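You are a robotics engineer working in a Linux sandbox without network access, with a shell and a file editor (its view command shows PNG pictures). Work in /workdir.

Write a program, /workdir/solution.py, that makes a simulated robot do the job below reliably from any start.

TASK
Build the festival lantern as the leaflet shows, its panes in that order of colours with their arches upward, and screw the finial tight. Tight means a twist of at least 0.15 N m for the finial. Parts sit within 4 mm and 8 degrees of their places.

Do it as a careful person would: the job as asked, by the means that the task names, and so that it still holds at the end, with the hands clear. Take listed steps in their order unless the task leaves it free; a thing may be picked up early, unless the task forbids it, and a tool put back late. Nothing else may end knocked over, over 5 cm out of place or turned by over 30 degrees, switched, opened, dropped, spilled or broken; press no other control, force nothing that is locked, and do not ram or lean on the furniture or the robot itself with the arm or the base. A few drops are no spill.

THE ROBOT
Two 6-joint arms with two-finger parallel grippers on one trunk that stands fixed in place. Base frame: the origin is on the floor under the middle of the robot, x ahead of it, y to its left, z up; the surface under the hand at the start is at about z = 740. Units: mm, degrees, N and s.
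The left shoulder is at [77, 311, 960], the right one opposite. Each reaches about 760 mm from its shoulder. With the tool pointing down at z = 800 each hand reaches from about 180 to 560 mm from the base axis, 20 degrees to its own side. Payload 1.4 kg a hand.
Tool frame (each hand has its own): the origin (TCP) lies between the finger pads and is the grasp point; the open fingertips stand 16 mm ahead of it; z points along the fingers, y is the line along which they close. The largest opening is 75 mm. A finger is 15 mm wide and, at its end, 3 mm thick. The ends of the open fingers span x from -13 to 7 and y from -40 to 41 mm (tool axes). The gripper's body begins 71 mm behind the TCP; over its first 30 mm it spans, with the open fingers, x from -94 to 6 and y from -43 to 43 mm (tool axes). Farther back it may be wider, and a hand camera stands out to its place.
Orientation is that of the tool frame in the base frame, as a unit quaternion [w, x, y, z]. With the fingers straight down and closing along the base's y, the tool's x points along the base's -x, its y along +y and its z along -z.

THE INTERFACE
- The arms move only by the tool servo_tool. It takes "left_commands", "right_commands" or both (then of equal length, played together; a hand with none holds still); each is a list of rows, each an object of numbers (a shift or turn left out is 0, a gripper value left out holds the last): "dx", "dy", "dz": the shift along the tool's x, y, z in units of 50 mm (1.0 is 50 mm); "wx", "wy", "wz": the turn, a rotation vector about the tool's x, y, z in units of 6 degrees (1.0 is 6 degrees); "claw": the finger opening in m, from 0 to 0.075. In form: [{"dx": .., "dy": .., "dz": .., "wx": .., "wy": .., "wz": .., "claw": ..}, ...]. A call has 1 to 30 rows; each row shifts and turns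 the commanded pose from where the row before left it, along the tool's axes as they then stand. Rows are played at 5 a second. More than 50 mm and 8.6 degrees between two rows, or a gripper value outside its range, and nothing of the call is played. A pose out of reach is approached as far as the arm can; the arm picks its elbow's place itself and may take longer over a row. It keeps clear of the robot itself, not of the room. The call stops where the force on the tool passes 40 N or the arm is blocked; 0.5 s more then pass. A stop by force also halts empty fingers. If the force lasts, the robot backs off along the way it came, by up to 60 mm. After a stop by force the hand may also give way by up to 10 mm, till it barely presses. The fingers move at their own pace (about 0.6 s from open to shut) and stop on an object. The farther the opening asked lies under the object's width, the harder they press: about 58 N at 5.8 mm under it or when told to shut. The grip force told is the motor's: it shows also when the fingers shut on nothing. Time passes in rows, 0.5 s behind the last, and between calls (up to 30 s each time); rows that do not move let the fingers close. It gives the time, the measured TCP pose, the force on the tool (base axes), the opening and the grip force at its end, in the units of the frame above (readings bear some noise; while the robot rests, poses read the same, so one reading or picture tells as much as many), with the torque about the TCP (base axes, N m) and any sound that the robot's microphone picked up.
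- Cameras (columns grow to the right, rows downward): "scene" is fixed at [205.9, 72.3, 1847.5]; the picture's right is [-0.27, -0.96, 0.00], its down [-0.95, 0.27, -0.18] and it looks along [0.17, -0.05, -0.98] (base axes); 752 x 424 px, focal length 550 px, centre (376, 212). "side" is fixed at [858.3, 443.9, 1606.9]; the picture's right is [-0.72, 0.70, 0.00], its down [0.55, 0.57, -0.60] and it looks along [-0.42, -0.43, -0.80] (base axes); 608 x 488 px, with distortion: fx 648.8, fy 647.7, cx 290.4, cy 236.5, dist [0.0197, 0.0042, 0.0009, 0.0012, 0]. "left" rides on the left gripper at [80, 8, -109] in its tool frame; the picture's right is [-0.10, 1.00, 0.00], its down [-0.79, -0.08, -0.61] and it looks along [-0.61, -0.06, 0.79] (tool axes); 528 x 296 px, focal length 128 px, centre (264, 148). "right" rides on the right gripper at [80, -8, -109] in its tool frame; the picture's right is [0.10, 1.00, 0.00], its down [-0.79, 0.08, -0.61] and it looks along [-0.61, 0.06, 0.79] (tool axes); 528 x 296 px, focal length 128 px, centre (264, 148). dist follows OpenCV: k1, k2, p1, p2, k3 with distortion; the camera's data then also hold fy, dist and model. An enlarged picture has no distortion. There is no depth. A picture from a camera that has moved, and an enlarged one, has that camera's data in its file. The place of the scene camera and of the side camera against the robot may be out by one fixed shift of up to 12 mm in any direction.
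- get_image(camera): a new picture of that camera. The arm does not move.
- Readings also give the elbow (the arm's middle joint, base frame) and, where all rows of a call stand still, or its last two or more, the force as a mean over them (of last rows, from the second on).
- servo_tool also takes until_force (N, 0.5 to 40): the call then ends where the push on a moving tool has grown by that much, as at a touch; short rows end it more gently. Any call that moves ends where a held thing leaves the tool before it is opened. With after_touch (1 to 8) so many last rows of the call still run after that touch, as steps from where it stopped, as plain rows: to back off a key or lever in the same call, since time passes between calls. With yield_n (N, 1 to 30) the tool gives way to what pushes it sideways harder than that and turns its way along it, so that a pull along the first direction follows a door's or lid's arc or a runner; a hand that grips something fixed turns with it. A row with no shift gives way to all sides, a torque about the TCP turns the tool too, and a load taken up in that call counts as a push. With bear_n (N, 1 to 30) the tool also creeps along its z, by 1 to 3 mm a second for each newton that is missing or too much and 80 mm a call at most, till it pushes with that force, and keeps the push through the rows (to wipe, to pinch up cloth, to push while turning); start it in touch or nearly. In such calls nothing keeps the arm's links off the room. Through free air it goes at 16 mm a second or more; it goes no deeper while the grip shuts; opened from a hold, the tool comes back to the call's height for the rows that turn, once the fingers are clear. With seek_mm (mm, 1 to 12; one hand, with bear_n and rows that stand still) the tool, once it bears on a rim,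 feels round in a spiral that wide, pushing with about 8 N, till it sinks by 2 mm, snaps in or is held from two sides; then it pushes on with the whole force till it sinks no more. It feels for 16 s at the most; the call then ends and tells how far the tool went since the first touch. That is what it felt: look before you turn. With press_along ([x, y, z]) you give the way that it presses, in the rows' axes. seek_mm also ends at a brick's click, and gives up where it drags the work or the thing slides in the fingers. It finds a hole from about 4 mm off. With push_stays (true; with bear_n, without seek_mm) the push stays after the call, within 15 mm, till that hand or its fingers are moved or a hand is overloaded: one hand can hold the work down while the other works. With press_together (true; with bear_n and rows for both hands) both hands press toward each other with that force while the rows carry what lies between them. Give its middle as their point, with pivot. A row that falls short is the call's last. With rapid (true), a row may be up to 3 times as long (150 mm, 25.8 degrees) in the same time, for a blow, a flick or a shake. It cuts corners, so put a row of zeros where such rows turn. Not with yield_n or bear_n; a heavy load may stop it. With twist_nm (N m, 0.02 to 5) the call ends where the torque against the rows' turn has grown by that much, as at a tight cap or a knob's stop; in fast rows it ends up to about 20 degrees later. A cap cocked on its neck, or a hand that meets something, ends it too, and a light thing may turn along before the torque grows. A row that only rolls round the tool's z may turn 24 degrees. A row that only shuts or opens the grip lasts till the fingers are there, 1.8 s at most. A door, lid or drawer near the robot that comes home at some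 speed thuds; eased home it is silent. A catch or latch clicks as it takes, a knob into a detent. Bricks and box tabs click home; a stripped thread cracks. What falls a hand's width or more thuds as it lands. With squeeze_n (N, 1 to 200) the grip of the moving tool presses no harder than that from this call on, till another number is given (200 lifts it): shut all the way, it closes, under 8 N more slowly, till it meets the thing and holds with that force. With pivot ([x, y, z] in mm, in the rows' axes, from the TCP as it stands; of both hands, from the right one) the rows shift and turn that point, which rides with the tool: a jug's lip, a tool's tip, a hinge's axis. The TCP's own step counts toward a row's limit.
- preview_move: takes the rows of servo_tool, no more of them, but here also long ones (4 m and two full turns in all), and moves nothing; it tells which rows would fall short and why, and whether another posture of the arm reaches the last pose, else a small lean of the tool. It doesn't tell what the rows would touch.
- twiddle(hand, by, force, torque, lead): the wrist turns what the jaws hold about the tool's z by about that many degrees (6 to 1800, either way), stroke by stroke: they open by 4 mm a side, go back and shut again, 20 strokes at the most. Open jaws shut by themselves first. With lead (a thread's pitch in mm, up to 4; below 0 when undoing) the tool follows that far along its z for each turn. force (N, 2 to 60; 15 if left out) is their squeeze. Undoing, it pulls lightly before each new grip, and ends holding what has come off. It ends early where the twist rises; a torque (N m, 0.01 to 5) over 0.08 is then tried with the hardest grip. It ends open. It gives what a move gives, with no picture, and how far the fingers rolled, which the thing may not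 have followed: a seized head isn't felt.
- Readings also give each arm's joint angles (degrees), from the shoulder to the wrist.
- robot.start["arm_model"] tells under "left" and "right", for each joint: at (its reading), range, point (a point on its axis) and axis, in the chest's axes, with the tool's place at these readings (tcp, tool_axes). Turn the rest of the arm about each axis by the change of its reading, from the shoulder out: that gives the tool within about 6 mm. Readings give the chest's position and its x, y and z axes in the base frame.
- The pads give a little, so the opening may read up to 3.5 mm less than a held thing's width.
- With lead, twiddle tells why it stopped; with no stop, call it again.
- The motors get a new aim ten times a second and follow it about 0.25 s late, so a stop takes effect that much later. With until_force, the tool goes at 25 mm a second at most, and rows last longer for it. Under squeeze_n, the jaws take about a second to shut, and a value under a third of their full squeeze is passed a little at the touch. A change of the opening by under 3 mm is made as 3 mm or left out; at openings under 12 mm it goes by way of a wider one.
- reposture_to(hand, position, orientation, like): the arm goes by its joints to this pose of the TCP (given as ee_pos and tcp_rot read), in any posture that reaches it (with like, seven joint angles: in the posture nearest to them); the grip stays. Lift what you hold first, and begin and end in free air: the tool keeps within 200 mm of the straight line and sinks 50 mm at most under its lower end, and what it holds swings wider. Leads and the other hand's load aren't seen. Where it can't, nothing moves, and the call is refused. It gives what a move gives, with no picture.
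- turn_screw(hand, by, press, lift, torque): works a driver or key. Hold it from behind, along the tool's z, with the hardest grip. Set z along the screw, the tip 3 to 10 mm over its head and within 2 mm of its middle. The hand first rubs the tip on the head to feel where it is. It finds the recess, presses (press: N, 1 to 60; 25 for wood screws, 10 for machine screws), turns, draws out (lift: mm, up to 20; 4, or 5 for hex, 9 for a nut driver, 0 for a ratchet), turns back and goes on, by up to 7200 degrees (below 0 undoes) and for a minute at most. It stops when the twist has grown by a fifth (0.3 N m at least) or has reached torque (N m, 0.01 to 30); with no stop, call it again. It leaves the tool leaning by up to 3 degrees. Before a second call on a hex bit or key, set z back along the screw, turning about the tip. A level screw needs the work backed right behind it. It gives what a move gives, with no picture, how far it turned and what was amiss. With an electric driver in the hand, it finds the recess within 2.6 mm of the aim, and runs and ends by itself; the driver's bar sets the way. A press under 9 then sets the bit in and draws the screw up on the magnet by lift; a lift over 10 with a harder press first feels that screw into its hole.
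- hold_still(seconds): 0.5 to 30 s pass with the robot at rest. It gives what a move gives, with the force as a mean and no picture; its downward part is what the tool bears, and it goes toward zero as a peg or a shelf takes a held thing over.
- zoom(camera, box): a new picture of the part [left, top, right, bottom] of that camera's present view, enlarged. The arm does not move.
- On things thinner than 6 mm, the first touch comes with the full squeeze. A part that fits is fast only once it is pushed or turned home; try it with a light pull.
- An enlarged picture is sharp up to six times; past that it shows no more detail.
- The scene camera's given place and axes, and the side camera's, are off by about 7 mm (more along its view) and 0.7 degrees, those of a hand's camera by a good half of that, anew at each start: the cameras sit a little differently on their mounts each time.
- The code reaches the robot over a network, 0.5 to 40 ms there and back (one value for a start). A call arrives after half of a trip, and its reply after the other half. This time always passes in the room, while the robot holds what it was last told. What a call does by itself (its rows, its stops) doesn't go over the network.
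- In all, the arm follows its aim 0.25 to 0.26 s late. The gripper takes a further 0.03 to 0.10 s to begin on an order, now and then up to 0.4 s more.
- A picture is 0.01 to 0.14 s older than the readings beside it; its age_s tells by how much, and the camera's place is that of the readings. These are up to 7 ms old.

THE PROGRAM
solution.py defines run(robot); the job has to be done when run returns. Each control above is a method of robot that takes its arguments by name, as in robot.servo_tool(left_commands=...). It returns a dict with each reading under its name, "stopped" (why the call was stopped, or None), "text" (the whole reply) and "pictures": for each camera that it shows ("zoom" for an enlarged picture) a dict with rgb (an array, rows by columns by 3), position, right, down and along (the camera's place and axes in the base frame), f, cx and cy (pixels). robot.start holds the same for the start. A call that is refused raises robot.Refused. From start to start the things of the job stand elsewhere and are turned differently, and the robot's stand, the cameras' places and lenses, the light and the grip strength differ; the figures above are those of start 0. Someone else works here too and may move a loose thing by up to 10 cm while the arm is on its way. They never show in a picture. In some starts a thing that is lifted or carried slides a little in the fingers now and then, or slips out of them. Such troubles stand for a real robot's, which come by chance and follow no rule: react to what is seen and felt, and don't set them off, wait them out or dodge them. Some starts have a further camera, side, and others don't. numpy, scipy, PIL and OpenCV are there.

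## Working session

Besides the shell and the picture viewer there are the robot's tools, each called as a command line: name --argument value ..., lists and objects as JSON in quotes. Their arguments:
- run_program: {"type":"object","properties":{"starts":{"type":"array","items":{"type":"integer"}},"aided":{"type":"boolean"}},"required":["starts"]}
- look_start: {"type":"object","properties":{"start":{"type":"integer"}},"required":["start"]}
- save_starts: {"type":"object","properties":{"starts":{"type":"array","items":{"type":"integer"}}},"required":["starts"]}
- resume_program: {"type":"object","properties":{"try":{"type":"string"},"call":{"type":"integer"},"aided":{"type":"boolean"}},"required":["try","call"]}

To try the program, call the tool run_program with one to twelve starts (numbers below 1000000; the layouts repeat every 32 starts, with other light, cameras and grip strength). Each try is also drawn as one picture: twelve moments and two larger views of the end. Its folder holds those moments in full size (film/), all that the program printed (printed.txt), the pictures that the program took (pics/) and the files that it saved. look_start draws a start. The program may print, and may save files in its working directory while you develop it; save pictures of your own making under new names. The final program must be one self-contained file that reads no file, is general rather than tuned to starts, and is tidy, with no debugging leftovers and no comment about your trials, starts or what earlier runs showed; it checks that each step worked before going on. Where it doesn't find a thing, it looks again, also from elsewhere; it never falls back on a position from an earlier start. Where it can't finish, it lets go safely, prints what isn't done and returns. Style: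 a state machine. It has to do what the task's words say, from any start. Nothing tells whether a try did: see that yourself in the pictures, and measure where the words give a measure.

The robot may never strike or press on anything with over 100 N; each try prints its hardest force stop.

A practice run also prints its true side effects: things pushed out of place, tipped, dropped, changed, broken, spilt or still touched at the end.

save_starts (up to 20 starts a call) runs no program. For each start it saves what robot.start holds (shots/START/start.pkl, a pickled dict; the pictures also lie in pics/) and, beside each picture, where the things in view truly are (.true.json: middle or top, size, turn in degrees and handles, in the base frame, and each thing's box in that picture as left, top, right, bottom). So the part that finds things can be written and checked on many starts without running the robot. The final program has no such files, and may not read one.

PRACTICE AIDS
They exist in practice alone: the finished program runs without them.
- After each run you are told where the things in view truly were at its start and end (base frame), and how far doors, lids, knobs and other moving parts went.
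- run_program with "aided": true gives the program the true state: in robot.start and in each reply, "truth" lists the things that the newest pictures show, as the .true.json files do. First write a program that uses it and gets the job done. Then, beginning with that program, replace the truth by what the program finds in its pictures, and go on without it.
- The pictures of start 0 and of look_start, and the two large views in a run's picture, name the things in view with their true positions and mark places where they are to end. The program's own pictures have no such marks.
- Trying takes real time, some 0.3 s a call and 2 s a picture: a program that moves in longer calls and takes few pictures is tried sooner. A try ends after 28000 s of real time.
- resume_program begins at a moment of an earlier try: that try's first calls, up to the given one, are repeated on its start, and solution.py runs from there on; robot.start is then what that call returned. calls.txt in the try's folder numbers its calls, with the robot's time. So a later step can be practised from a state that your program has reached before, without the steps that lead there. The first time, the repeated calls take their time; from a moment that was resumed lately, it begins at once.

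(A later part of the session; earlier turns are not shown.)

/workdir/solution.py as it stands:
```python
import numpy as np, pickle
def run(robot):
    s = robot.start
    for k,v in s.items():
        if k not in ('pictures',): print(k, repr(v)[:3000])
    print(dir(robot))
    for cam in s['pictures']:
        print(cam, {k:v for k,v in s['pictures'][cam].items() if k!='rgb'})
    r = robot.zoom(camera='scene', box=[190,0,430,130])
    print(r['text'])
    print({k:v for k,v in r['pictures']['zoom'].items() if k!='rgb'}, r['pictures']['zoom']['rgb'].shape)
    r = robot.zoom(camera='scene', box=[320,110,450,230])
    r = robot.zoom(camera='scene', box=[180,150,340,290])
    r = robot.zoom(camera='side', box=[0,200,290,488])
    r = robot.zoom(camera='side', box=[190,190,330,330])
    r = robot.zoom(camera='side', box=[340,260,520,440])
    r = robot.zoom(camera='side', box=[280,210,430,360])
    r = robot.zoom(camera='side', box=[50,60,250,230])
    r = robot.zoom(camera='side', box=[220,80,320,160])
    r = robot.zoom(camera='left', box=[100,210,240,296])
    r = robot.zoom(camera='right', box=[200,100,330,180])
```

View /workdir/runs/002_start0/pics/001_zoom.png

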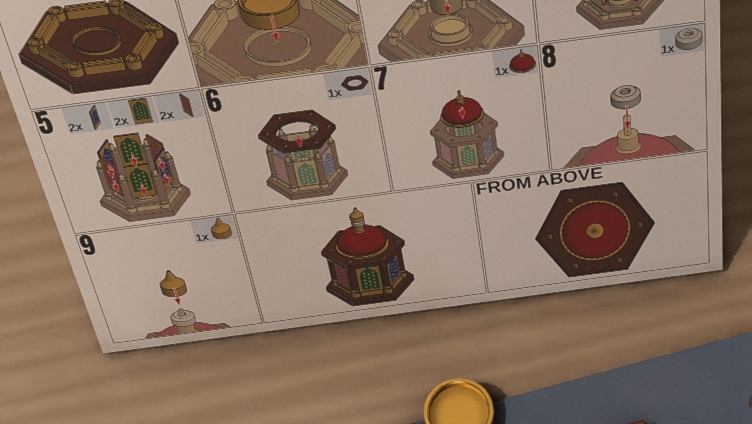

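View /workdir/runs/002_start0/pics/002_zoom.png

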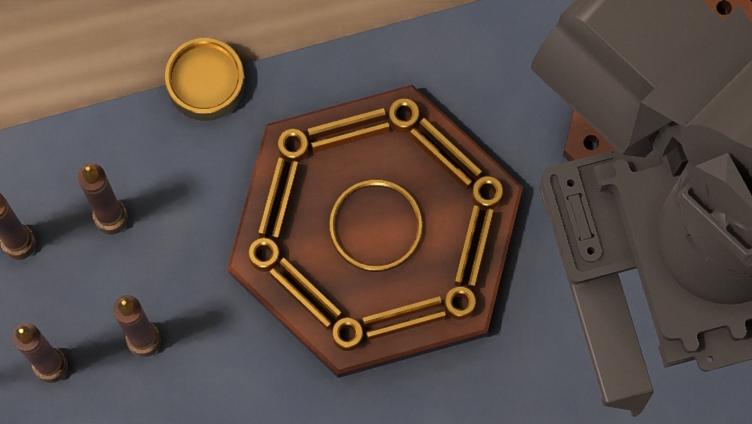

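View /workdir/runs/002_start0/pics/004_zoom.png

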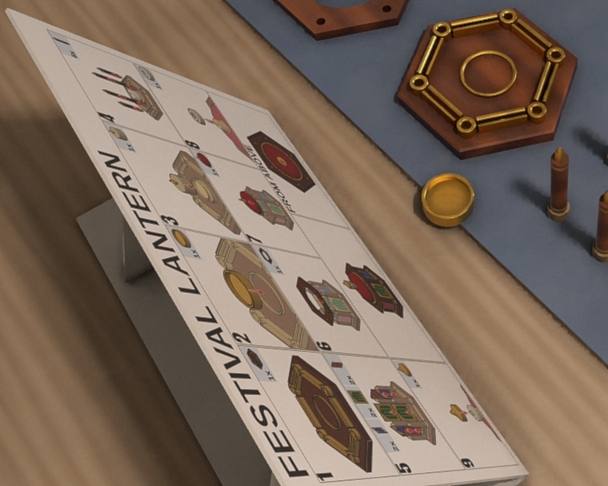

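View /workdir/runs/002_start0/pics/005_zoom.png

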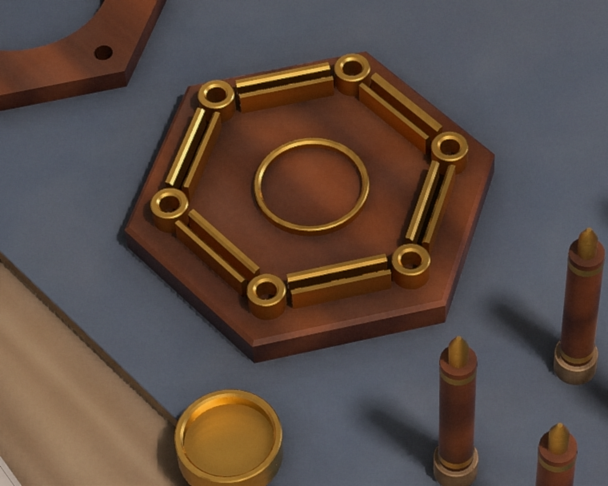

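View /workdir/runs/002_start0/pics/006_zoom.png

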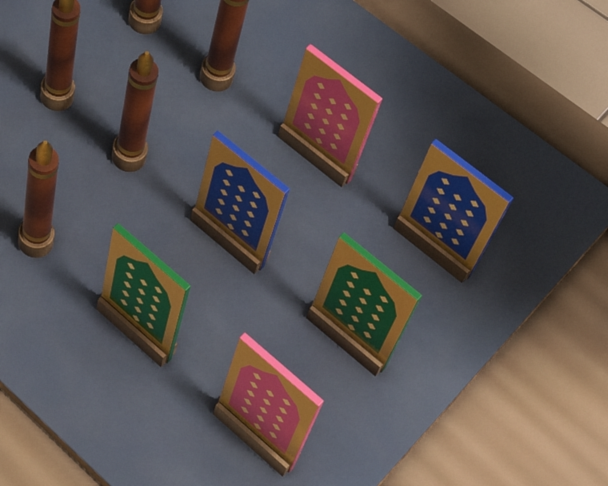

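View /workdir/runs/002_start0/pics/007_zoom.png

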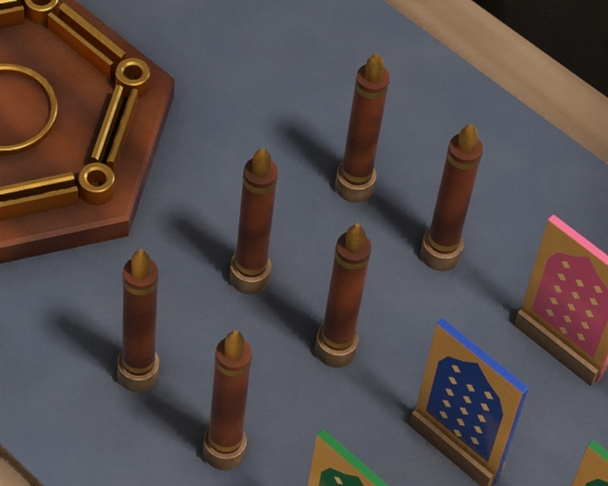

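View /workdir/runs/002_start0/pics/008_zoom.png

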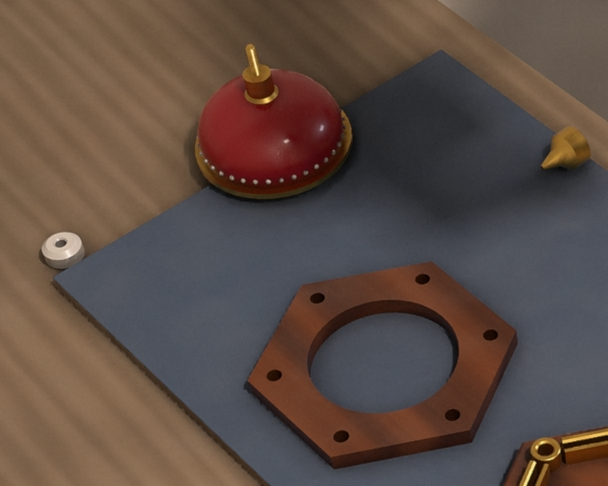

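View /workdir/runs/002_start0/pics/009_zoom.png

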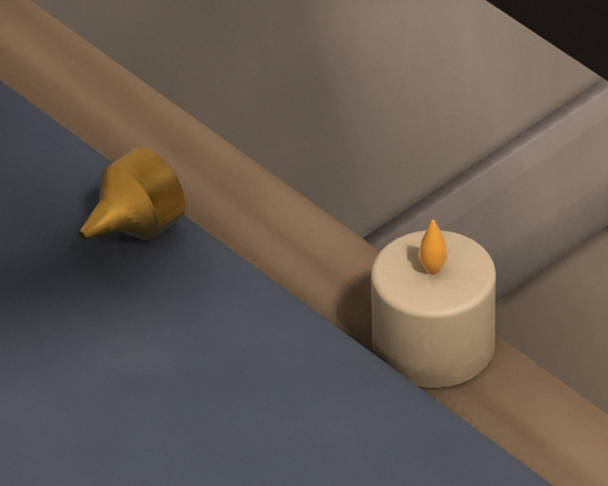

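View /workdir/runs/002_start0/film.png

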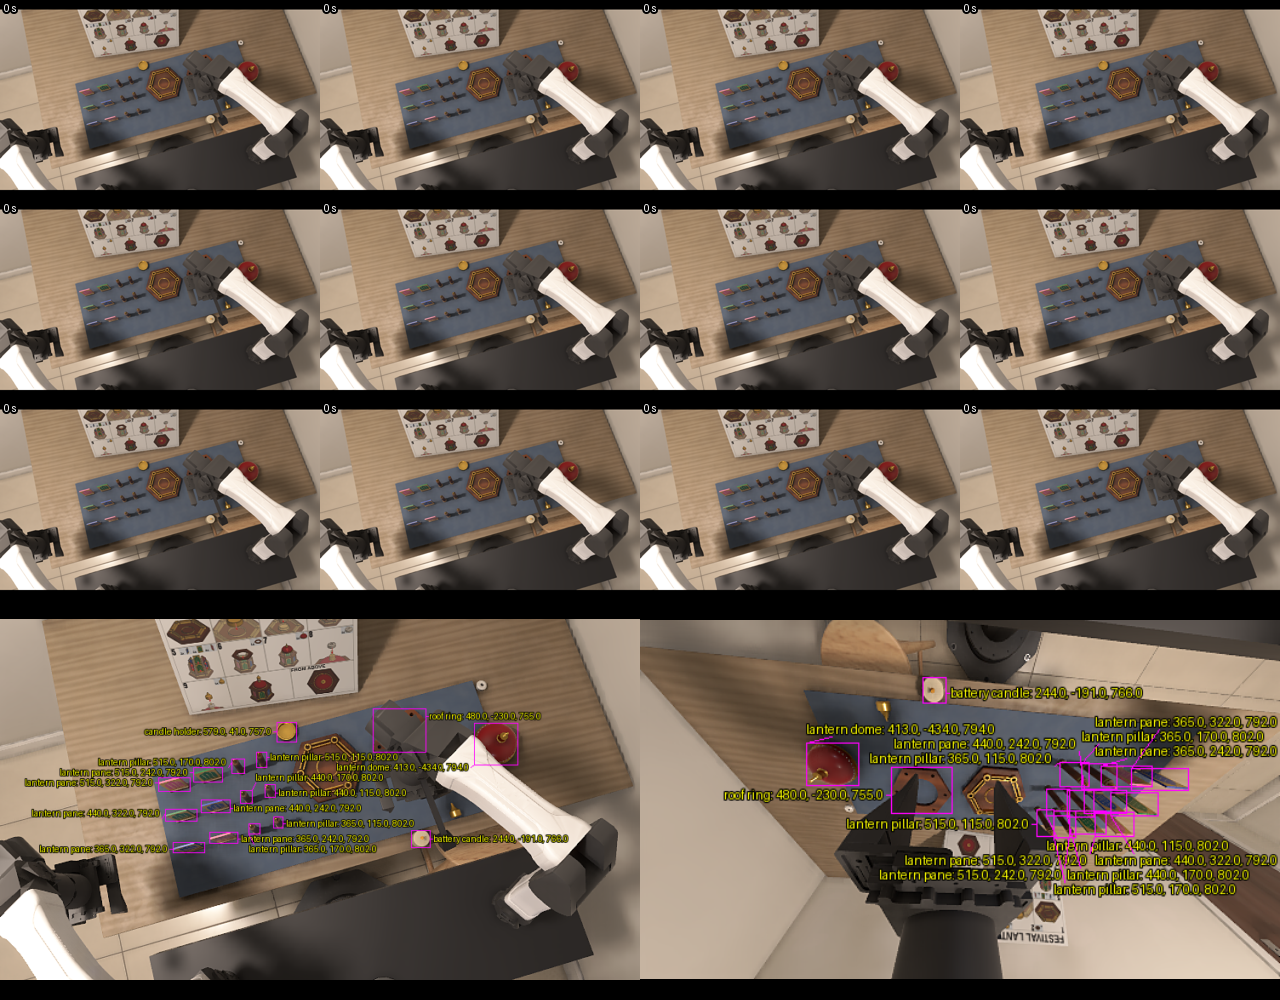

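```bash
cd /workdir && cat > mont.py <<'EOF'
import pickle, numpy as np, cv2, sys
def load(n): return pickle.load(open(f'shots/{n}/start.pkl','rb'))
if __name__=='__main__':
    cam=sys.argv[1]; out=sys.argv[2]; ns=[int(a) for a in sys.argv[3:]]
    ims=[]
    for n in ns:
        s=load(n)
        if cam in s['pictures']:
            im=s['pictures'][cam]['rgb'][:,:,::-1].copy()
            cv2.putText(im,str(n),(5,25),0,0.9,(0,255,0),2)
            ims.append(im)
    if len(ims)%2: ims.append(ims[0]*0)
    cv2.imwrite(out,np.vstack([np.hstack(ims[i:i+2]) for i in range(0,len(ims),2)]))
EOF
mkdir -p v; python3 mont.py scene v/m1.png 0 1 2 3 4 5; python3 mont.py scene v/m2.png 6 7 8 9 10 11
python3 - <<'EOF'
import json,glob,pickle
for n in range(12):
    s=pickle.load(open(f'/workdir/shots/{n}/start.pkl','rb'))
    print(n, list(s['pictures']), s['left_ee_pos'], s['right_ee_pos'], s['chest position'], s['pictures']['scene']['position'], s['pictures']['scene']['f'], s['pictures']['left']['f'], s['pictures']['left']['rgb'].shape, s['pictures']['scene']['rgb'].shape)
    th={}
    for f in glob.glob(f'/workdir/shots/{n}/pics/*.true.json'):
        for t in json.load(open(f))['things']:
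            th[(t['name'],tuple(t['centre']))]=t
    for k in sorted(th): 
        t=th[k]
        if 'pillar' in k[0] or 'pane' in k[0]: continue
        print('   ',t['name'],t['centre'],t['size'],t['yaw'],t['tilt'],t['foot_top_z'])
    print('   ',[k[1][:2] for k in sorted(th) if 'pillar' in k[0]])
    print('   ',[(k[1][:2],th[k]['yaw']) for k in sorted(th) if 'pane' in k[0]])
EOF
```

```text
0 ['scene', 'right', 'left', 'side'] [263.2, 458.7, 968.5] [303.8, -138.1, 994.1] [0.1, -0.0, 959.9] [ 205.9   72.3 1847.5] 550.5 128.5 (296, 528, 3) (424, 752, 3)
    battery candle [244.0, -191.0, 766.0] [38.0, 38.0, 52.0] -164.0 0 [740.0, 792.0]
    candle holder [579.0, 41.0, 757.0] [46.0, 46.0, 16.0] 87.0 0 [749.0, 765.0]
    lantern dome [413.0, -434.0, 794.0] [104.0, 104.0, 90.0] 62.0 0 [749.0, 839.0]
    roof ring [480.0, -230.0, 755.0] [159.0, 142.0, 12.0] -90.0 0 [749.0, 761.0]
    [(365.0, 115.0), (365.0, 170.0), (440.0, 115.0), (440.0, 170.0), (515.0, 115.0), (515.0, 170.0)]
    [((365.0, 242.0), -90.0), ((365.0, 322.0), -90.0), ((440.0, 242.0), -90.0), ((440.0, 322.0), -90.0), ((515.0, 242.0), -90.0), ((515.0, 322.0), -90.0)]
1 ['scene', 'right', 'left', 'side'] [242.5, 482.7, 1019.4] [266.8, -62.9, 991.8] [-0.2, 0.0, 960.0] [  41.7 -288.7 2133.6] 582.5 128.5 (296, 528, 3) (424, 752, 3)
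    battery candle [245.0, -304.0, 770.0] [38.0, 38.0, 52.0] -90.0 17 [740.0, 800.0]
    candle holder [267.0, -12.0, 757.0] [46.0, 46.0, 16.0] 91.0 0 [749.0, 765.0]
    lantern dome [474.0, -363.0, 794.0] [104.0, 104.0, 90.0] -86.0 0 [749.0, 839.0]
    roof ring [519.0, -204.0, 755.0] [159.0, 142.0, 12.0] 5.0 0 [749.0, 761.0]
    [(365.0, 165.0), (365.0, 220.0), (440.0, 165.0), (440.0, 220.0), (515.0, 165.0), (515.0, 220.0)]
    [((365.0, 292.0), -90.0), ((365.0, 372.0), -90.0), ((440.0, 292.0), -90.0), ((440.0, 372.0), -90.0), ((515.0, 292.0), -90.0), ((515.0, 372.0), -90.0)]
2 ['scene', 'right', 'left', 'side'] [261.7, 463.5, 969.0] [298.6, -149.7, 969.6] [0.0, 0.1, 960.0] [ 494.8 -171.1 2267.4] 582.5 128.5 (296, 528, 3) (424, 752, 3)
    battery candle [245.0, -17.0, 770.0] [38.0, 38.0, 52.0] -35.0 17 [737.0, 803.0]
    candle holder [329.0, -5.0, 757.0] [46.0, 46.0, 16.0] 96.0 0 [749.0, 765.0]
    lantern dome [481.0, -522.0, 790.0] [104.0, 104.0, 90.0] 107.0 7 [737.0, 843.0]
    roof ring [455.0, -347.0, 755.0] [159.0, 142.0, 12.0] -90.0 0 [749.0, 761.0]
    [(365.0, 65.0), (365.0, 120.0), (440.0, 65.0), (440.0, 120.0), (515.0, 65.0), (515.0, 120.0)]
    [((365.0, 192.0), -90.0), ((365.0, 272.0), -90.0), ((440.0, 192.0), -90.0), ((440.0, 272.0), -90.0), ((515.0, 192.0), -90.0), ((515.0, 272.0), -90.0)]
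3 ['scene', 'right', 'left', 'side'] [228.1, 497.0, 969.0] [266.5, -61.9, 969.6] [-0.1, -0.1, 960.0] [ 276.3  -58.9 1880.3] 502.2 128.5 (296, 528, 3) (424, 752, 3)
    battery candle [351.0, -155.0, 771.0] [38.0, 38.0, 52.0] 16.0 25 [738.0, 804.0]
    candle holder [434.0, 47.0, 757.0] [46.0, 46.0, 16.0] 87.0 0 [749.0, 765.0]
    lantern dome [454.0, -382.0, 790.0] [104.0, 104.0, 90.0] 48.0 6 [737.0, 842.0]
    roof ring [517.0, -179.0, 755.0] [159.0, 142.0, 12.0] -14.0 0 [749.0, 761.0]
    [(465.0, 215.0), (465.0, 270.0), (540.0, 215.0), (540.0, 270.0), (615.0, 215.0), (615.0, 270.0)]
    [((465.0, 342.0), -90.0), ((465.0, 422.0), -90.0), ((540.0, 342.0), -90.0), ((540.0, 422.0), -90.0), ((615.0, 342.0), -90.0), ((615.0, 422.0), -90.0)]
4 ['scene', 'right', 'left', 'side'] [261.9, 463.6, 968.5] [305.7, -137.1, 996.6] [-0.2, -0.0, 959.9] [ 203.    32.1 1852.8] 549.6 128.5 (296, 528, 3) (424, 752, 3)
    battery candle [344.0, -77.0, 775.0] [38.0, 38.0, 52.0] 105.0 0 [749.0, 801.0]
    candle holder [339.0, 14.0, 757.0] [46.0, 46.0, 16.0] 61.0 0 [749.0, 765.0]
    lantern dome [431.0, -427.0, 794.0] [104.0, 104.0, 90.0] -45.0 0 [749.0, 839.0]
    roof ring [520.0, -244.0, 755.0] [159.0, 142.0, 12.0] 17.0 0 [749.0, 761.0]
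    [(365.0, 115.0), (365.0, 170.0), (440.0, 115.0), (440.0, 170.0), (515.0, 115.0), (515.0, 170.0)]
    [((365.0, 242.0), -90.0), ((365.0, 322.0), -90.0), ((440.0, 242.0), -90.0), ((440.0, 322.0), -90.0), ((515.0, 242.0), -90.0), ((515.0, 322.0), -90.0)]
5 ['scene', 'right', 'left', 'side'] [247.8, 471.2, 1018.8] [304.3, -138.4, 1017.3] [0.1, -0.1, 960.0] [2.2100e+02 1.0000e-01 1.8503e+03] 465.8 128.5 (296, 528, 3) (424, 752, 3)
    battery candle [440.0, -426.0, 766.0] [38.0, 38.0, 52.0] -103.0 0 [740.0, 792.0]
    candle holder [267.0, 27.0, 757.0] [46.0, 46.0, 16.0] 140.0 0 [749.0, 765.0]
    lantern dome [524.0, -290.0, 794.0] [104.0, 104.0, 90.0] -109.0 0 [749.0, 839.0]
    roof ring [331.0, -213.0, 755.0] [159.0, 142.0, 12.0] 163.0 0 [749.0, 761.0]
    [(365.0, 165.0), (365.0, 220.0), (440.0, 165.0), (440.0, 220.0), (515.0, 165.0), (515.0, 220.0)]
    [((365.0, 292.0), -90.0), ((365.0, 372.0), -90.0), ((440.0, 292.0), -90.0), ((440.0, 372.0), -90.0), ((515.0, 292.0), -90.0), ((515.0, 372.0), -90.0)]
6 ['scene', 'right', 'left', 'side'] [232.9, 491.8, 1027.1] [268.0, -55.1, 969.6] [-0.0, 0.0, 959.9] [  72.1 -275.1 1841.2] 528.1 128.5 (296, 528, 3) (424, 752, 3)
    battery candle [376.0, -472.0, 766.0] [38.0, 38.0, 52.0] -148.0 0 [740.0, 792.0]
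    candle holder [305.0, 78.0, 754.0] [46.0, 46.0, 16.0] -59.0 18 [737.0, 771.0]
    lantern dome [593.0, -416.0, 791.0] [104.0, 104.0, 90.0] -159.0 8 [737.0, 845.0]
    roof ring [556.0, -171.0, 755.0] [159.0, 142.0, 12.0] 170.0 0 [749.0, 761.0]
    [(415.0, 165.0), (415.0, 220.0), (490.0, 165.0), (490.0, 220.0), (565.0, 165.0), (565.0, 220.0)]
    [((415.0, 292.0), -90.0), ((415.0, 372.0), -90.0), ((490.0, 292.0), -90.0), ((490.0, 372.0), -90.0), ((565.0, 292.0), -90.0), ((565.0, 372.0), -90.0)]
7 ['scene', 'right', 'left', 'side'] [288.3, 425.0, 968.9] [309.3, -244.9, 969.3] [-0.0, -0.0, 960.0] [ 419.7   78.3 1894.9] 416.6 128.5 (296, 528, 3) (424, 752, 3)
    battery candle [325.0, -13.0, 775.0] [38.0, 38.0, 52.0] -143.0 0 [749.0, 801.0]
    candle holder [504.0, -482.0, 757.0] [46.0, 46.0, 16.0] 40.0 0 [749.0, 765.0]
    lantern dome [633.0, -473.0, 794.0] [104.0, 104.0, 90.0] 87.0 0 [749.0, 839.0]
    roof ring [514.0, -318.0, 755.0] [159.0, 142.0, 12.0] 90.0 0 [749.0, 761.0]
    [(415.0, 65.0), (415.0, 120.0), (490.0, 65.0), (490.0, 120.0), (565.0, 65.0), (565.0, 120.0)]
    [((415.0, 192.0), -90.0), ((415.0, 272.0), -90.0), ((490.0, 192.0), -90.0), ((490.0, 272.0), -90.0), ((565.0, 192.0), -90.0), ((565.0, 272.0), -90.0)]
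8 ['scene', 'right', 'left', 'side'] [281.0, 428.9, 966.8] [325.3, -222.6, 969.7] [0.0, 0.0, 960.0] [ 126.6 -197.4 1828.4] 529.1 128.5 (296, 528, 3) (424, 752, 3)
    battery candle [287.0, -147.0, 775.0] [38.0, 38.0, 52.0] 168.0 0 [749.0, 801.0]
    candle holder [258.0, -29.0, 755.0] [46.0, 46.0, 16.0] 122.0 20 [736.0, 774.0]
    lantern dome [314.0, -394.0, 794.0] [104.0, 104.0, 90.0] 98.0 0 [749.0, 839.0]
    roof ring [480.0, -280.0, 755.0] [159.0, 142.0, 12.0] -90.0 0 [749.0, 761.0]
    [(365.0, 65.0), (365.0, 120.0), (440.0, 65.0), (440.0, 120.0), (515.0, 65.0), (515.0, 120.0)]
    [((365.0, 192.0), -90.0), ((365.0, 272.0), -90.0), ((440.0, 192.0), -90.0), ((440.0, 272.0), -90.0), ((515.0, 192.0), -90.0), ((515.0, 272.0), -90.0)]
9 ['scene', 'right', 'left', 'side'] [252.0, 468.0, 1016.4] [315.0, -111.4, 969.7] [0.2, 0.0, 960.0] [ 171.1  264.4 1815. ] 563.9 128.5 (296, 528, 3) (424, 752, 3)
    battery candle [200.0, -336.0, 771.0] [38.0, 38.0, 52.0] 48.0 22 [737.0, 805.0]
    candle holder [241.0, -38.0, 757.0] [46.0, 46.0, 16.0] 87.0 0 [749.0, 765.0]
    lantern dome [422.0, -401.0, 794.0] [104.0, 104.0, 90.0] 175.0 0 [749.0, 839.0]
    roof ring [357.0, -230.0, 755.0] [159.0, 142.0, 12.0] 98.0 0 [749.0, 761.0]
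    [(315.0, 115.0), (315.0, 170.0), (390.0, 115.0), (390.0, 170.0), (465.0, 115.0), (465.0, 170.0)]
    [((315.0, 242.0), -90.0), ((315.0, 322.0), -90.0), ((390.0, 242.0), -90.0), ((390.0, 322.0), -90.0), ((465.0, 242.0), -90.0), ((465.0, 322.0), -90.0)]
10 ['scene', 'right', 'left', 'side'] [259.7, 463.3, 968.5] [312.2, -121.0, 969.6] [-0.2, -0.0, 959.9] [ 163.4 -109.7 1900.5] 582.5 128.5 (296, 528, 3) (424, 752, 3)
    battery candle [295.0, -74.0, 775.0] [38.0, 38.0, 52.0] 139.0 0 [749.0, 801.0]
    candle holder [306.0, 84.0, 757.0] [46.0, 46.0, 16.0] 64.0 0 [749.0, 765.0]
    lantern dome [600.0, -399.0, 792.0] [104.0, 104.0, 90.0] 149.0 10 [735.0, 849.0]
    roof ring [480.0, -230.0, 755.0] [159.0, 142.0, 12.0] -90.0 0 [749.0, 761.0]
    [(365.0, 115.0), (365.0, 170.0), (440.0, 115.0), (440.0, 170.0), (515.0, 115.0), (515.0, 170.0)]
    [((365.0, 242.0), -90.0), ((365.0, 322.0), -90.0), ((440.0, 242.0), -90.0), ((440.0, 322.0), -90.0), ((515.0, 242.0), -90.0), ((515.0, 322.0), -90.0)]
11 ['scene', 'right', 'left', 'side'] [239.1, 484.3, 968.7] [280.1, -437.8, 968.2] [-0.1, -0.3, 959.8] [ 186.4 -232.5 1894.2] 546.4 128.5 (296, 528, 3) (424, 752, 3)
    battery candle [385.0, -405.0, 771.0] [38.0, 38.0, 52.0] 54.0 24 [736.0, 805.0]
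    candle holder [304.0, -38.0, 754.0] [46.0, 46.0, 16.0] -35.0 17 [737.0, 771.0]
    lantern dome [622.0, -410.0, 791.0] [104.0, 104.0, 90.0] 9.0 9 [737.0, 845.0]
    roof ring [569.0, -205.0, 755.0] [159.0, 142.0, 12.0] -70.0 0 [749.0, 761.0]
    [(415.0, 165.0), (415.0, 220.0), (490.0, 165.0), (490.0, 220.0), (565.0, 165.0), (565.0, 220.0)]
    [((415.0, 292.0), -90.0), ((415.0, 372.0), -90.0), ((490.0, 292.0), -90.0), ((490.0, 372.0), -90.0), ((565.0, 292.0), -90.0), ((565.0, 372.0), -90.0)]
```

View /workdir/v/m1.png

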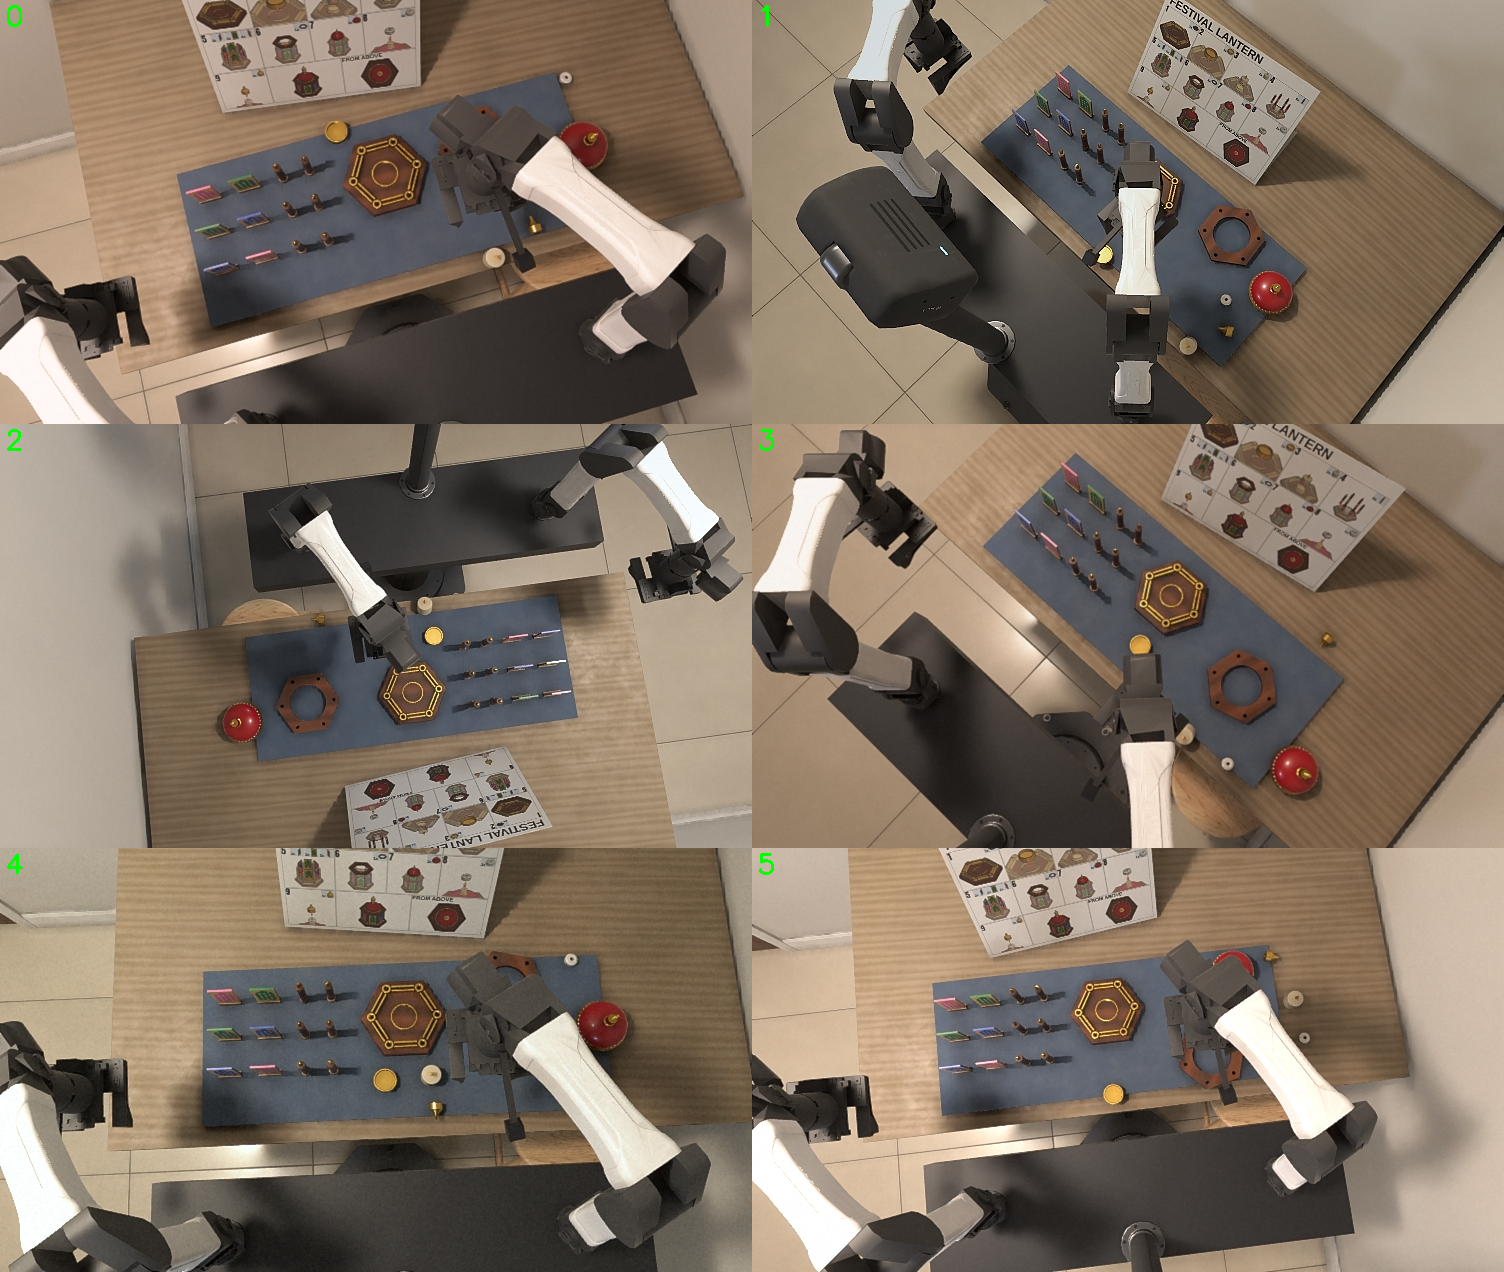

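View /workdir/v/m2.png

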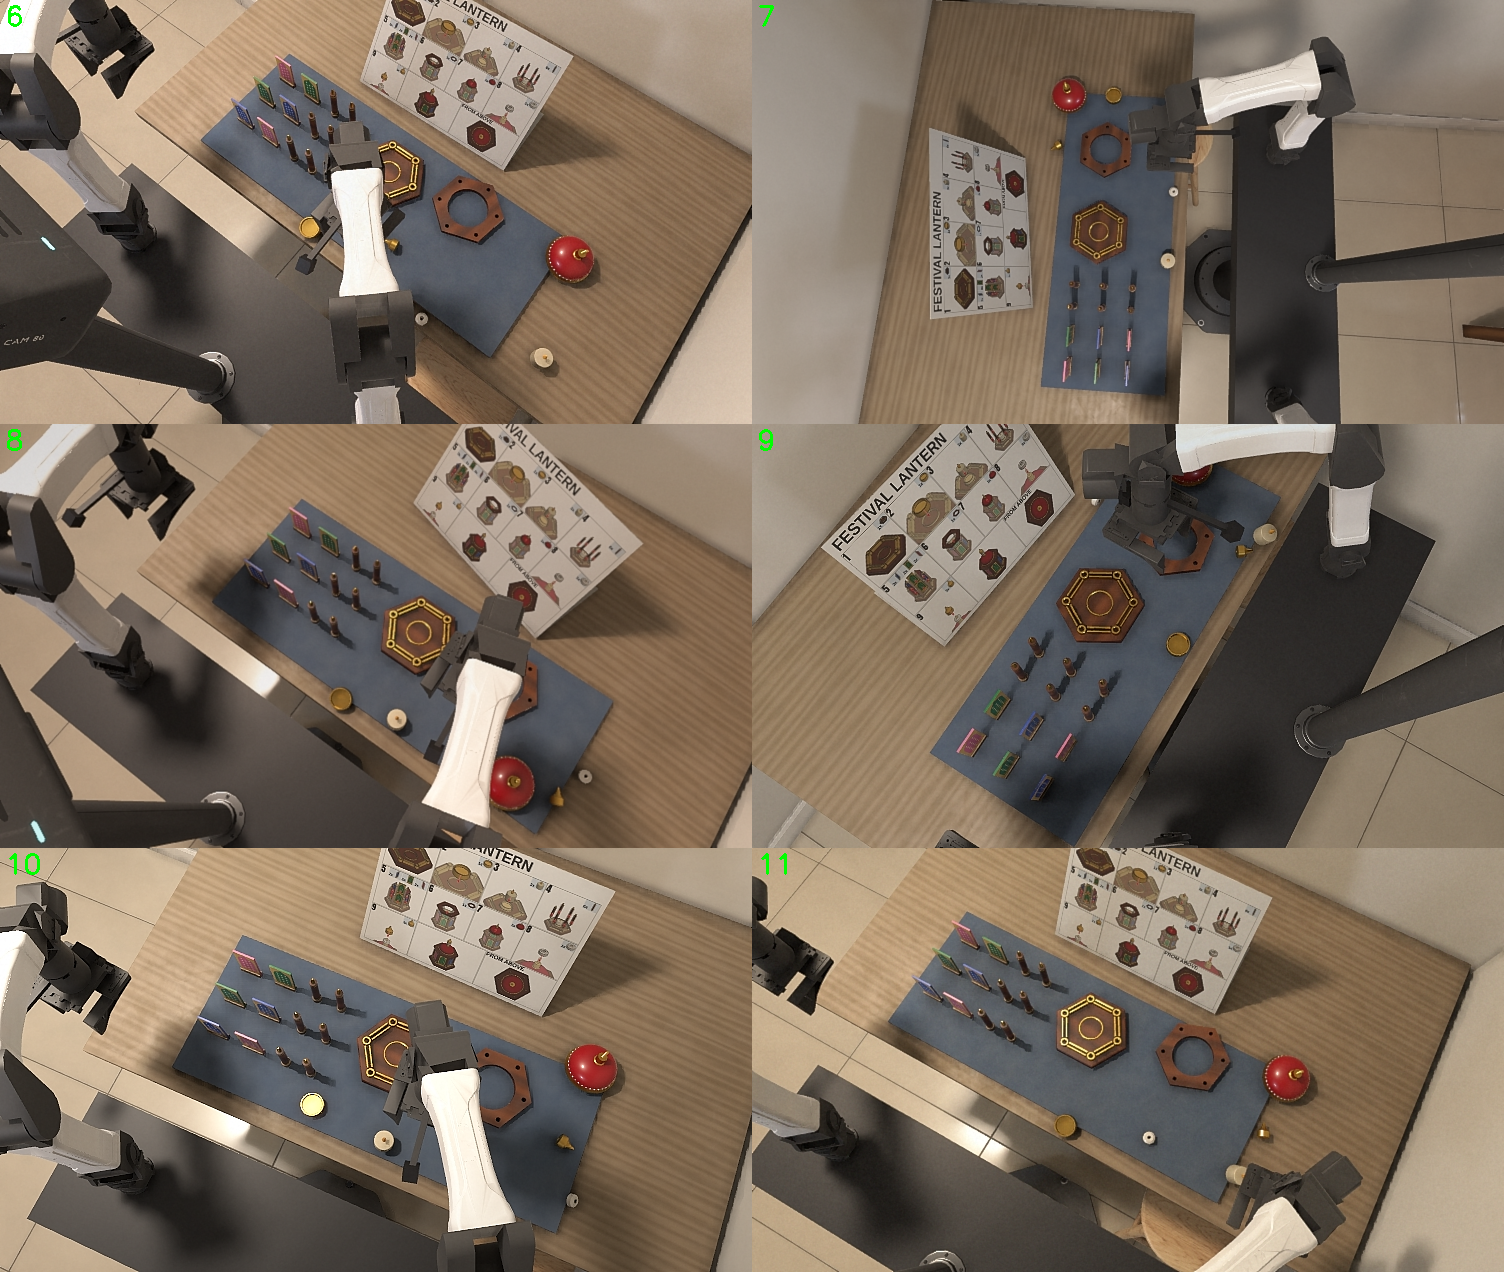

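```bash
cd /workdir
cat > explib.py <<'EOF'
import numpy as np, pickle, cv2
from scipy.spatial.transform import Rotation as Rot
np.set_printoptions(precision=2, suppress=True, linewidth=200)
def q2R(q): return Rot.from_quat([q[1],q[2],q[3],q[0]]).as_matrix()
def rv(v): return Rot.from_rotvec(np.radians(v)).as_matrix()
def lg(R): return np.degrees(Rot.from_matrix(R).as_rotvec())
DOWN=np.diag([-1.,1,-1])
def down(yaw=0,pitch=0,roll=0): return rv([0,0,yaw])@DOWN@rv([0,pitch,0])@rv([roll,0,0])
class X:
    def __init__(s,robot):
        s.r=robot; s.last=robot.start; s.log=[]
        s.cmd={h:(np.array(s.last[h+'_ee_pos'],float),q2R(s.last[h+'_tcp_rot'])) for h in ('left','right')}
    def call(s,name,**k):
        r=getattr(s.r,name)(**k)
        if 'left_ee_pos' in r: s.last=r
        s.log.append((name,k,{a:b for a,b in r.items() if a!='pictures'},{c:{a:b for a,b in p.items() if a!='rgb'} for c,p in r.get('pictures',{}).items()},dict(s.cmd)))
        return r
    def pose(s,h): return np.array(s.last[h+'_ee_pos'],float),q2R(s.last[h+'_tcp_rot'])
    def rows(s,h,p,R,step=30,astep=7):
        p0,R0=s.cmd[h]; p=np.array(p,float); w=lg(R0.T@R)
        n=int(max(1,np.ceil(np.linalg.norm(p-p0)/step),np.ceil(np.linalg.norm(w)/astep)))
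        out=[]
        for i in range(n):
            Ri=R0@rv(w*i/n); d=Ri.T@(p-p0)/n/50
            out.append(dict(dx=d[0],dy=d[1],dz=d[2],wx=w[0]/n/6,wy=w[1]/n/6,wz=w[2]/n/6))
        s.cmd[h]=(p,R); return out
    def go(s,h,p,R=None,claw=None,step=30,astep=7,wait=0,quiet=False,**k):
        if R is None: R=s.cmd[h][1]
        rows=s.rows(h,p,R,step,astep)+[{'dx':0} for _ in range(wait)]
        if claw is not None: rows[0]['claw']=claw/1000
        for i in range(0,len(rows),30):
            r=s.call('servo_tool',**{h+'_commands':[{a:float(b) for a,b in x.items()} for x in rows[i:i+30]]},**k)
        if not quiet: s.show(h)
        return r
    def show(s,h):
        pm,Rm=s.pose(h); p,R=s.cmd[h]; r=s.last
        print(h[0],'t',r['time_s'],'cmd',p,'err',pm-p,lg(Rm@R.T),'F',r[h+'_ft_force'],'gap',r[h+'_finger_gap'],r[h+'_gripper_force'],'q',r[h+'_joint angles'],r['stopped'] or '')
    def save(s): pickle.dump(s.log,open('log.pkl','wb'))
EOF
cat > e1.py <<'EOF'
def run(robot):
    x=X(robot)
    h='right'
    r=x.go(h,[400,-100,950],down()); print(r['text']); print(r.keys(), r['pictures'].keys())
    for i in range(3): x.go(h,[400,-100,950])
    for i in range(6): x.go(h,[400+i+1,-100,950])
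    for i in range(6): x.go(h,[405-i,-100,950])
    for i in range(6): x.go(h,[400,-99+i,950])
    for i in range(6): x.go(h,[400,-94,949-i])
    for i in range(6): x.go(h,[400,-94,945+i])
    x.go(h,[400,-30,870])
    r=x.call('get_image',camera='right'); print(r['text'])
    x.call('zoom',camera='right',box=[164,60,364,172])
    x.call('zoom',camera='right',box=[164,110,364,222])
    x.go(h,[450,-30,820],claw=20)
    x.call('get_image',camera='right')
    x.call('zoom',camera='right',box=[164,60,364,172])
    x.go(h,[540,0,950],down(0,-10))
    x.call('get_image',camera='right')
    x.go(h,[560,0,1000],down(0,20))
    x.call('get_image',camera='right')
    x.go(h,[600,0,1050],down(0,-50))
    x.call('get_image',camera='right')
    x.call('zoom',camera='right',box=[100,20,428,204])
    x.call('zoom',camera='scene',box=[200,20,325,90])
    x.call('zoom',camera='scene',box=[240,50,365,120])
    x.go(h,[330,-290,900],down())
    x.go(h,[310,-290,810],down(),claw=75)
    x.call('get_image',camera='right')
    x.call('zoom',camera='right',box=[200,90,328,162])
    x.call('get_image',camera='side')
    x.call('zoom',camera='side',box=[140,0,340,160])
    h='left'
    x.go(h,[350,170,930],down())
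    x.call('get_image',camera='left')
    x.go(h,[365,170,835],down(),claw=30)
    x.call('get_image',camera='left')
    x.call('zoom',camera='left',box=[164,60,364,172])
    x.call('zoom',camera='side',box=[300,130,500,290])
    x.save()
EOF
cat explib.py e1.py > solution.py
```

```text
(no output)
```

run_program --starts '[0]'

```text
start 0: the program ran to its end; ended at 39 s after 62 calls; force stops 2, the hardest at 44 N; side effects: lantern board is still touched; picture: runs/003_start0/film.png
truly, at the start (base frame, mm): lantern pillar middle [365.0, 115.0, 802.0], turned -90.0 degrees; lantern pane middle [365.0, 242.0, 792.0], turned -90.0 degrees; lantern pillar middle [440.0, 115.0, 802.0], turned -90.0 degrees; lantern pane middle [440.0, 322.0, 792.0], turned -90.0 degrees; lantern pillar middle [515.0, 115.0, 802.0], turned -90.0 degrees; lantern pane middle [440.0, 242.0, 792.0], turned -90.0 degrees; lantern pillar middle [365.0, 170.0, 802.0], turned -90.0 degrees; lantern pane middle [515.0, 322.0, 792.0], turned -90.0 degrees; lantern pillar middle [440.0, 170.0, 802.0], turned -90.0 degrees; lantern pane middle [515.0, 242.0, 792.0], turned -90.0 degrees; lantern pillar middle [515.0, 170.0, 802.0], turned -90.0 degrees; lantern pane middle [365.0, 322.0, 792.0], turned -90.0 degrees; candle holder middle [579.0, 41.0, 757.0], turned 87.0 degrees; battery candle middle [244.0, -191.0, 766.0], turned -164.0 degrees; roof ring middle [480.0, -230.0, 755.0], turned -90.0 degrees; lantern dome middle [413.0, -434.0, 794.0], turned 62.0 degrees
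truly, at the end (base frame, mm): lantern pillar middle [365.0, 115.0, 802.0], turned -90.0 degrees; lantern pane middle [365.0, 242.0, 792.0], turned -90.0 degrees; lantern pillar middle [440.0, 115.0, 802.0], turned -90.0 degrees; lantern pane middle [440.0, 322.0, 792.0], turned -90.0 degrees; lantern pillar middle [515.0, 115.0, 802.0], turned -90.0 degrees; lantern pane middle [440.0, 242.0, 792.0], turned -90.0 degrees; lantern pillar middle [365.0, 170.0, 802.0], turned -90.0 degrees; lantern pane middle [515.0, 322.0, 792.0], turned -90.0 degrees; lantern pillar middle [440.0, 170.0, 802.0], turned -90.0 degrees; lantern pane middle [515.0, 242.0, 792.0], turned -90.0 degrees; lantern pillar middle [515.0, 170.0, 802.0], turned -90.0 degrees; lantern pane middle [365.0, 322.0, 792.0], turned -90.0 degrees; candle holder middle [579.0, 41.0, 757.0], turned 87.0 degrees; battery candle middle [245.0, -191.0, 766.0], turned -164.0 degrees; roof ring middle [480.0, -230.0, 755.0], turned -90.0 degrees; lantern dome middle [413.0, -434.0, 794.0], turned 62.0 degrees
1, 38.5, 0.0, 61.2, 80.5, 89.7, 28.2] 
r t 22.1 cmd [400. -94. 946.] err [ 0.6  0.1 -0.2] [ 0.34  0.   -0.11] F [-1.7, -0.9, -1.6] gap 75.0 0.0 q [28.1, 38.5, 0.0, 60.8, 80.6, 89.7, 28.2] 
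r t 22.8 cmd [400. -94. 947.] err [ 0.4  0.2 -0.3] [ 0.34  0.   -0.11] F [-1.4, -1.3, 0.2] gap 75.0 0.1 q [28.1, 38.5, 0.0, 60.7, 80.7, 89.7, 28.2] 
r t 23.6 cmd [400. -94. 948.] err [ 0.3  0.3 -0.4] [ 0.34  0.   -0.11] F [0.0, -0.7, -1.3] gap 75.0 0.2 q [28.1, 38.5, 0.0, 60.5, 80.9, 89.7, 28.2] 
r t 24.3 cmd [400. -94. 949.] err [ 0.3  0.3 -0.5] [ 0.34  0.   -0.11] F [-0.5, -0.2, -0.3] gap 75.0 0.0 q [28.1, 38.5, 0.0, 60.3, 81.1, 89.7, 28.2] 
r t 25.0 cmd [400. -94. 950.] err [0.7 0.2 0. ] [ 0.34 -0.11 -0.11] F [0.5, -0.3, 0.0] gap 75.0 0.2 q [28.1, 38.5, 0.0, 59.9, 81.4, 89.7, 28.2] 
r t 26.3 cmd [400. -30. 870.] err [-0.5 -2.3  0.9] [0.34 0.23 0.  ] F [-1.9, -0.7, 0.9] gap 75.0 0.1 q [34.8, 48.2, 0.0, 61.3, 70.6, 89.6, 34.8] 
taken
r t 27.4 cmd [450. -30. 820.] err [ 1.6  0.2 -3.5] [ 0.23 -0.11 -0.23] F [-2.6, -1.4, -0.9] gap 19.9 0.0 q [31.7, 65.1, 0.0, 41.8, 72.8, 89.9, 31.9] 
r t 28.4 cmd [540.   0. 950.] err [ -72.6  -23.  -106.6] [ 0.72  7.94 -0.28] F [-2.2, 0.5, 0.8] gap 19.9 0.1 q [31.7, 74.1, 0.0, 17.6, 86.1, 90.6, 32.0] 
r t 29.1 cmd [ 560.    0. 1000.] err [ -94.2  -23.8 -157.7] [  0.3  -21.72  -0.29] F [0.3, 0.0, -0.8] gap 19.9 0.0 q [31.7, 73.6, 0.0, 19.0, 85.8, 90.6, 31.9] 
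r t 31.6 cmd [ 600.    0. 1050.] err [-115.5  -24.9 -144.7] [  0.26 -21.61  -0.01] F [-0.5, -0.2, 0.9] gap 19.9 0.1 q [44.4, 26.1, 0.0, 118.9, -29.9, 131.6, 17.4] 
r t 34.3 cmd [ 330. -290.  900.] err [  43.6   96.4 -133. ] [  2.   -43.79  -0.7 ] F [0.2, 0.3, 0.1] gap 19.9 0.1 q [23.6, 20.2, 0.0, 152.5, -34.5, 104.6, 18.7] stopped in row 11 (right hand): the force on the tool passed its limit at 44 N (the readings are from after the stop); the commanded pose is now the measured one
r t 35.1 cmd [ 310. -290.  810.] err [ 68.7 101.7 -41.7] [  3.53 -44.7   -0.71] F [0.9, -0.7, -1.6] gap 52.1 0.1 q [23.5, 20.8, 0.0, 152.1, -36.1, 103.5, 19.0] stopped in row 2 (right hand): the force on the tool passed its limit at 44 N (the readings are from after the stop); the commanded pose is now the measured one
l t 37.9 cmd [350. 170. 930.] err [ 1.5 -1.3 -2.8] [0.   0.34 0.  ] F [-1.9, 1.4, 0.4] gap 75.0 0.1 q [21.3, 20.5, 0.0, 92.5, 67.3, 89.9, 21.3] 
l t 39.2 cmd [365. 170. 835.] err [-1.3  0.1 -1.5] [-0.11  0.23  0.11] F [-0.4, 0.6, 0.6] gap 30.8 0.0 q [20.4, 29.1, 0.0, 102.3, 48.8, 89.9, 20.5]
```

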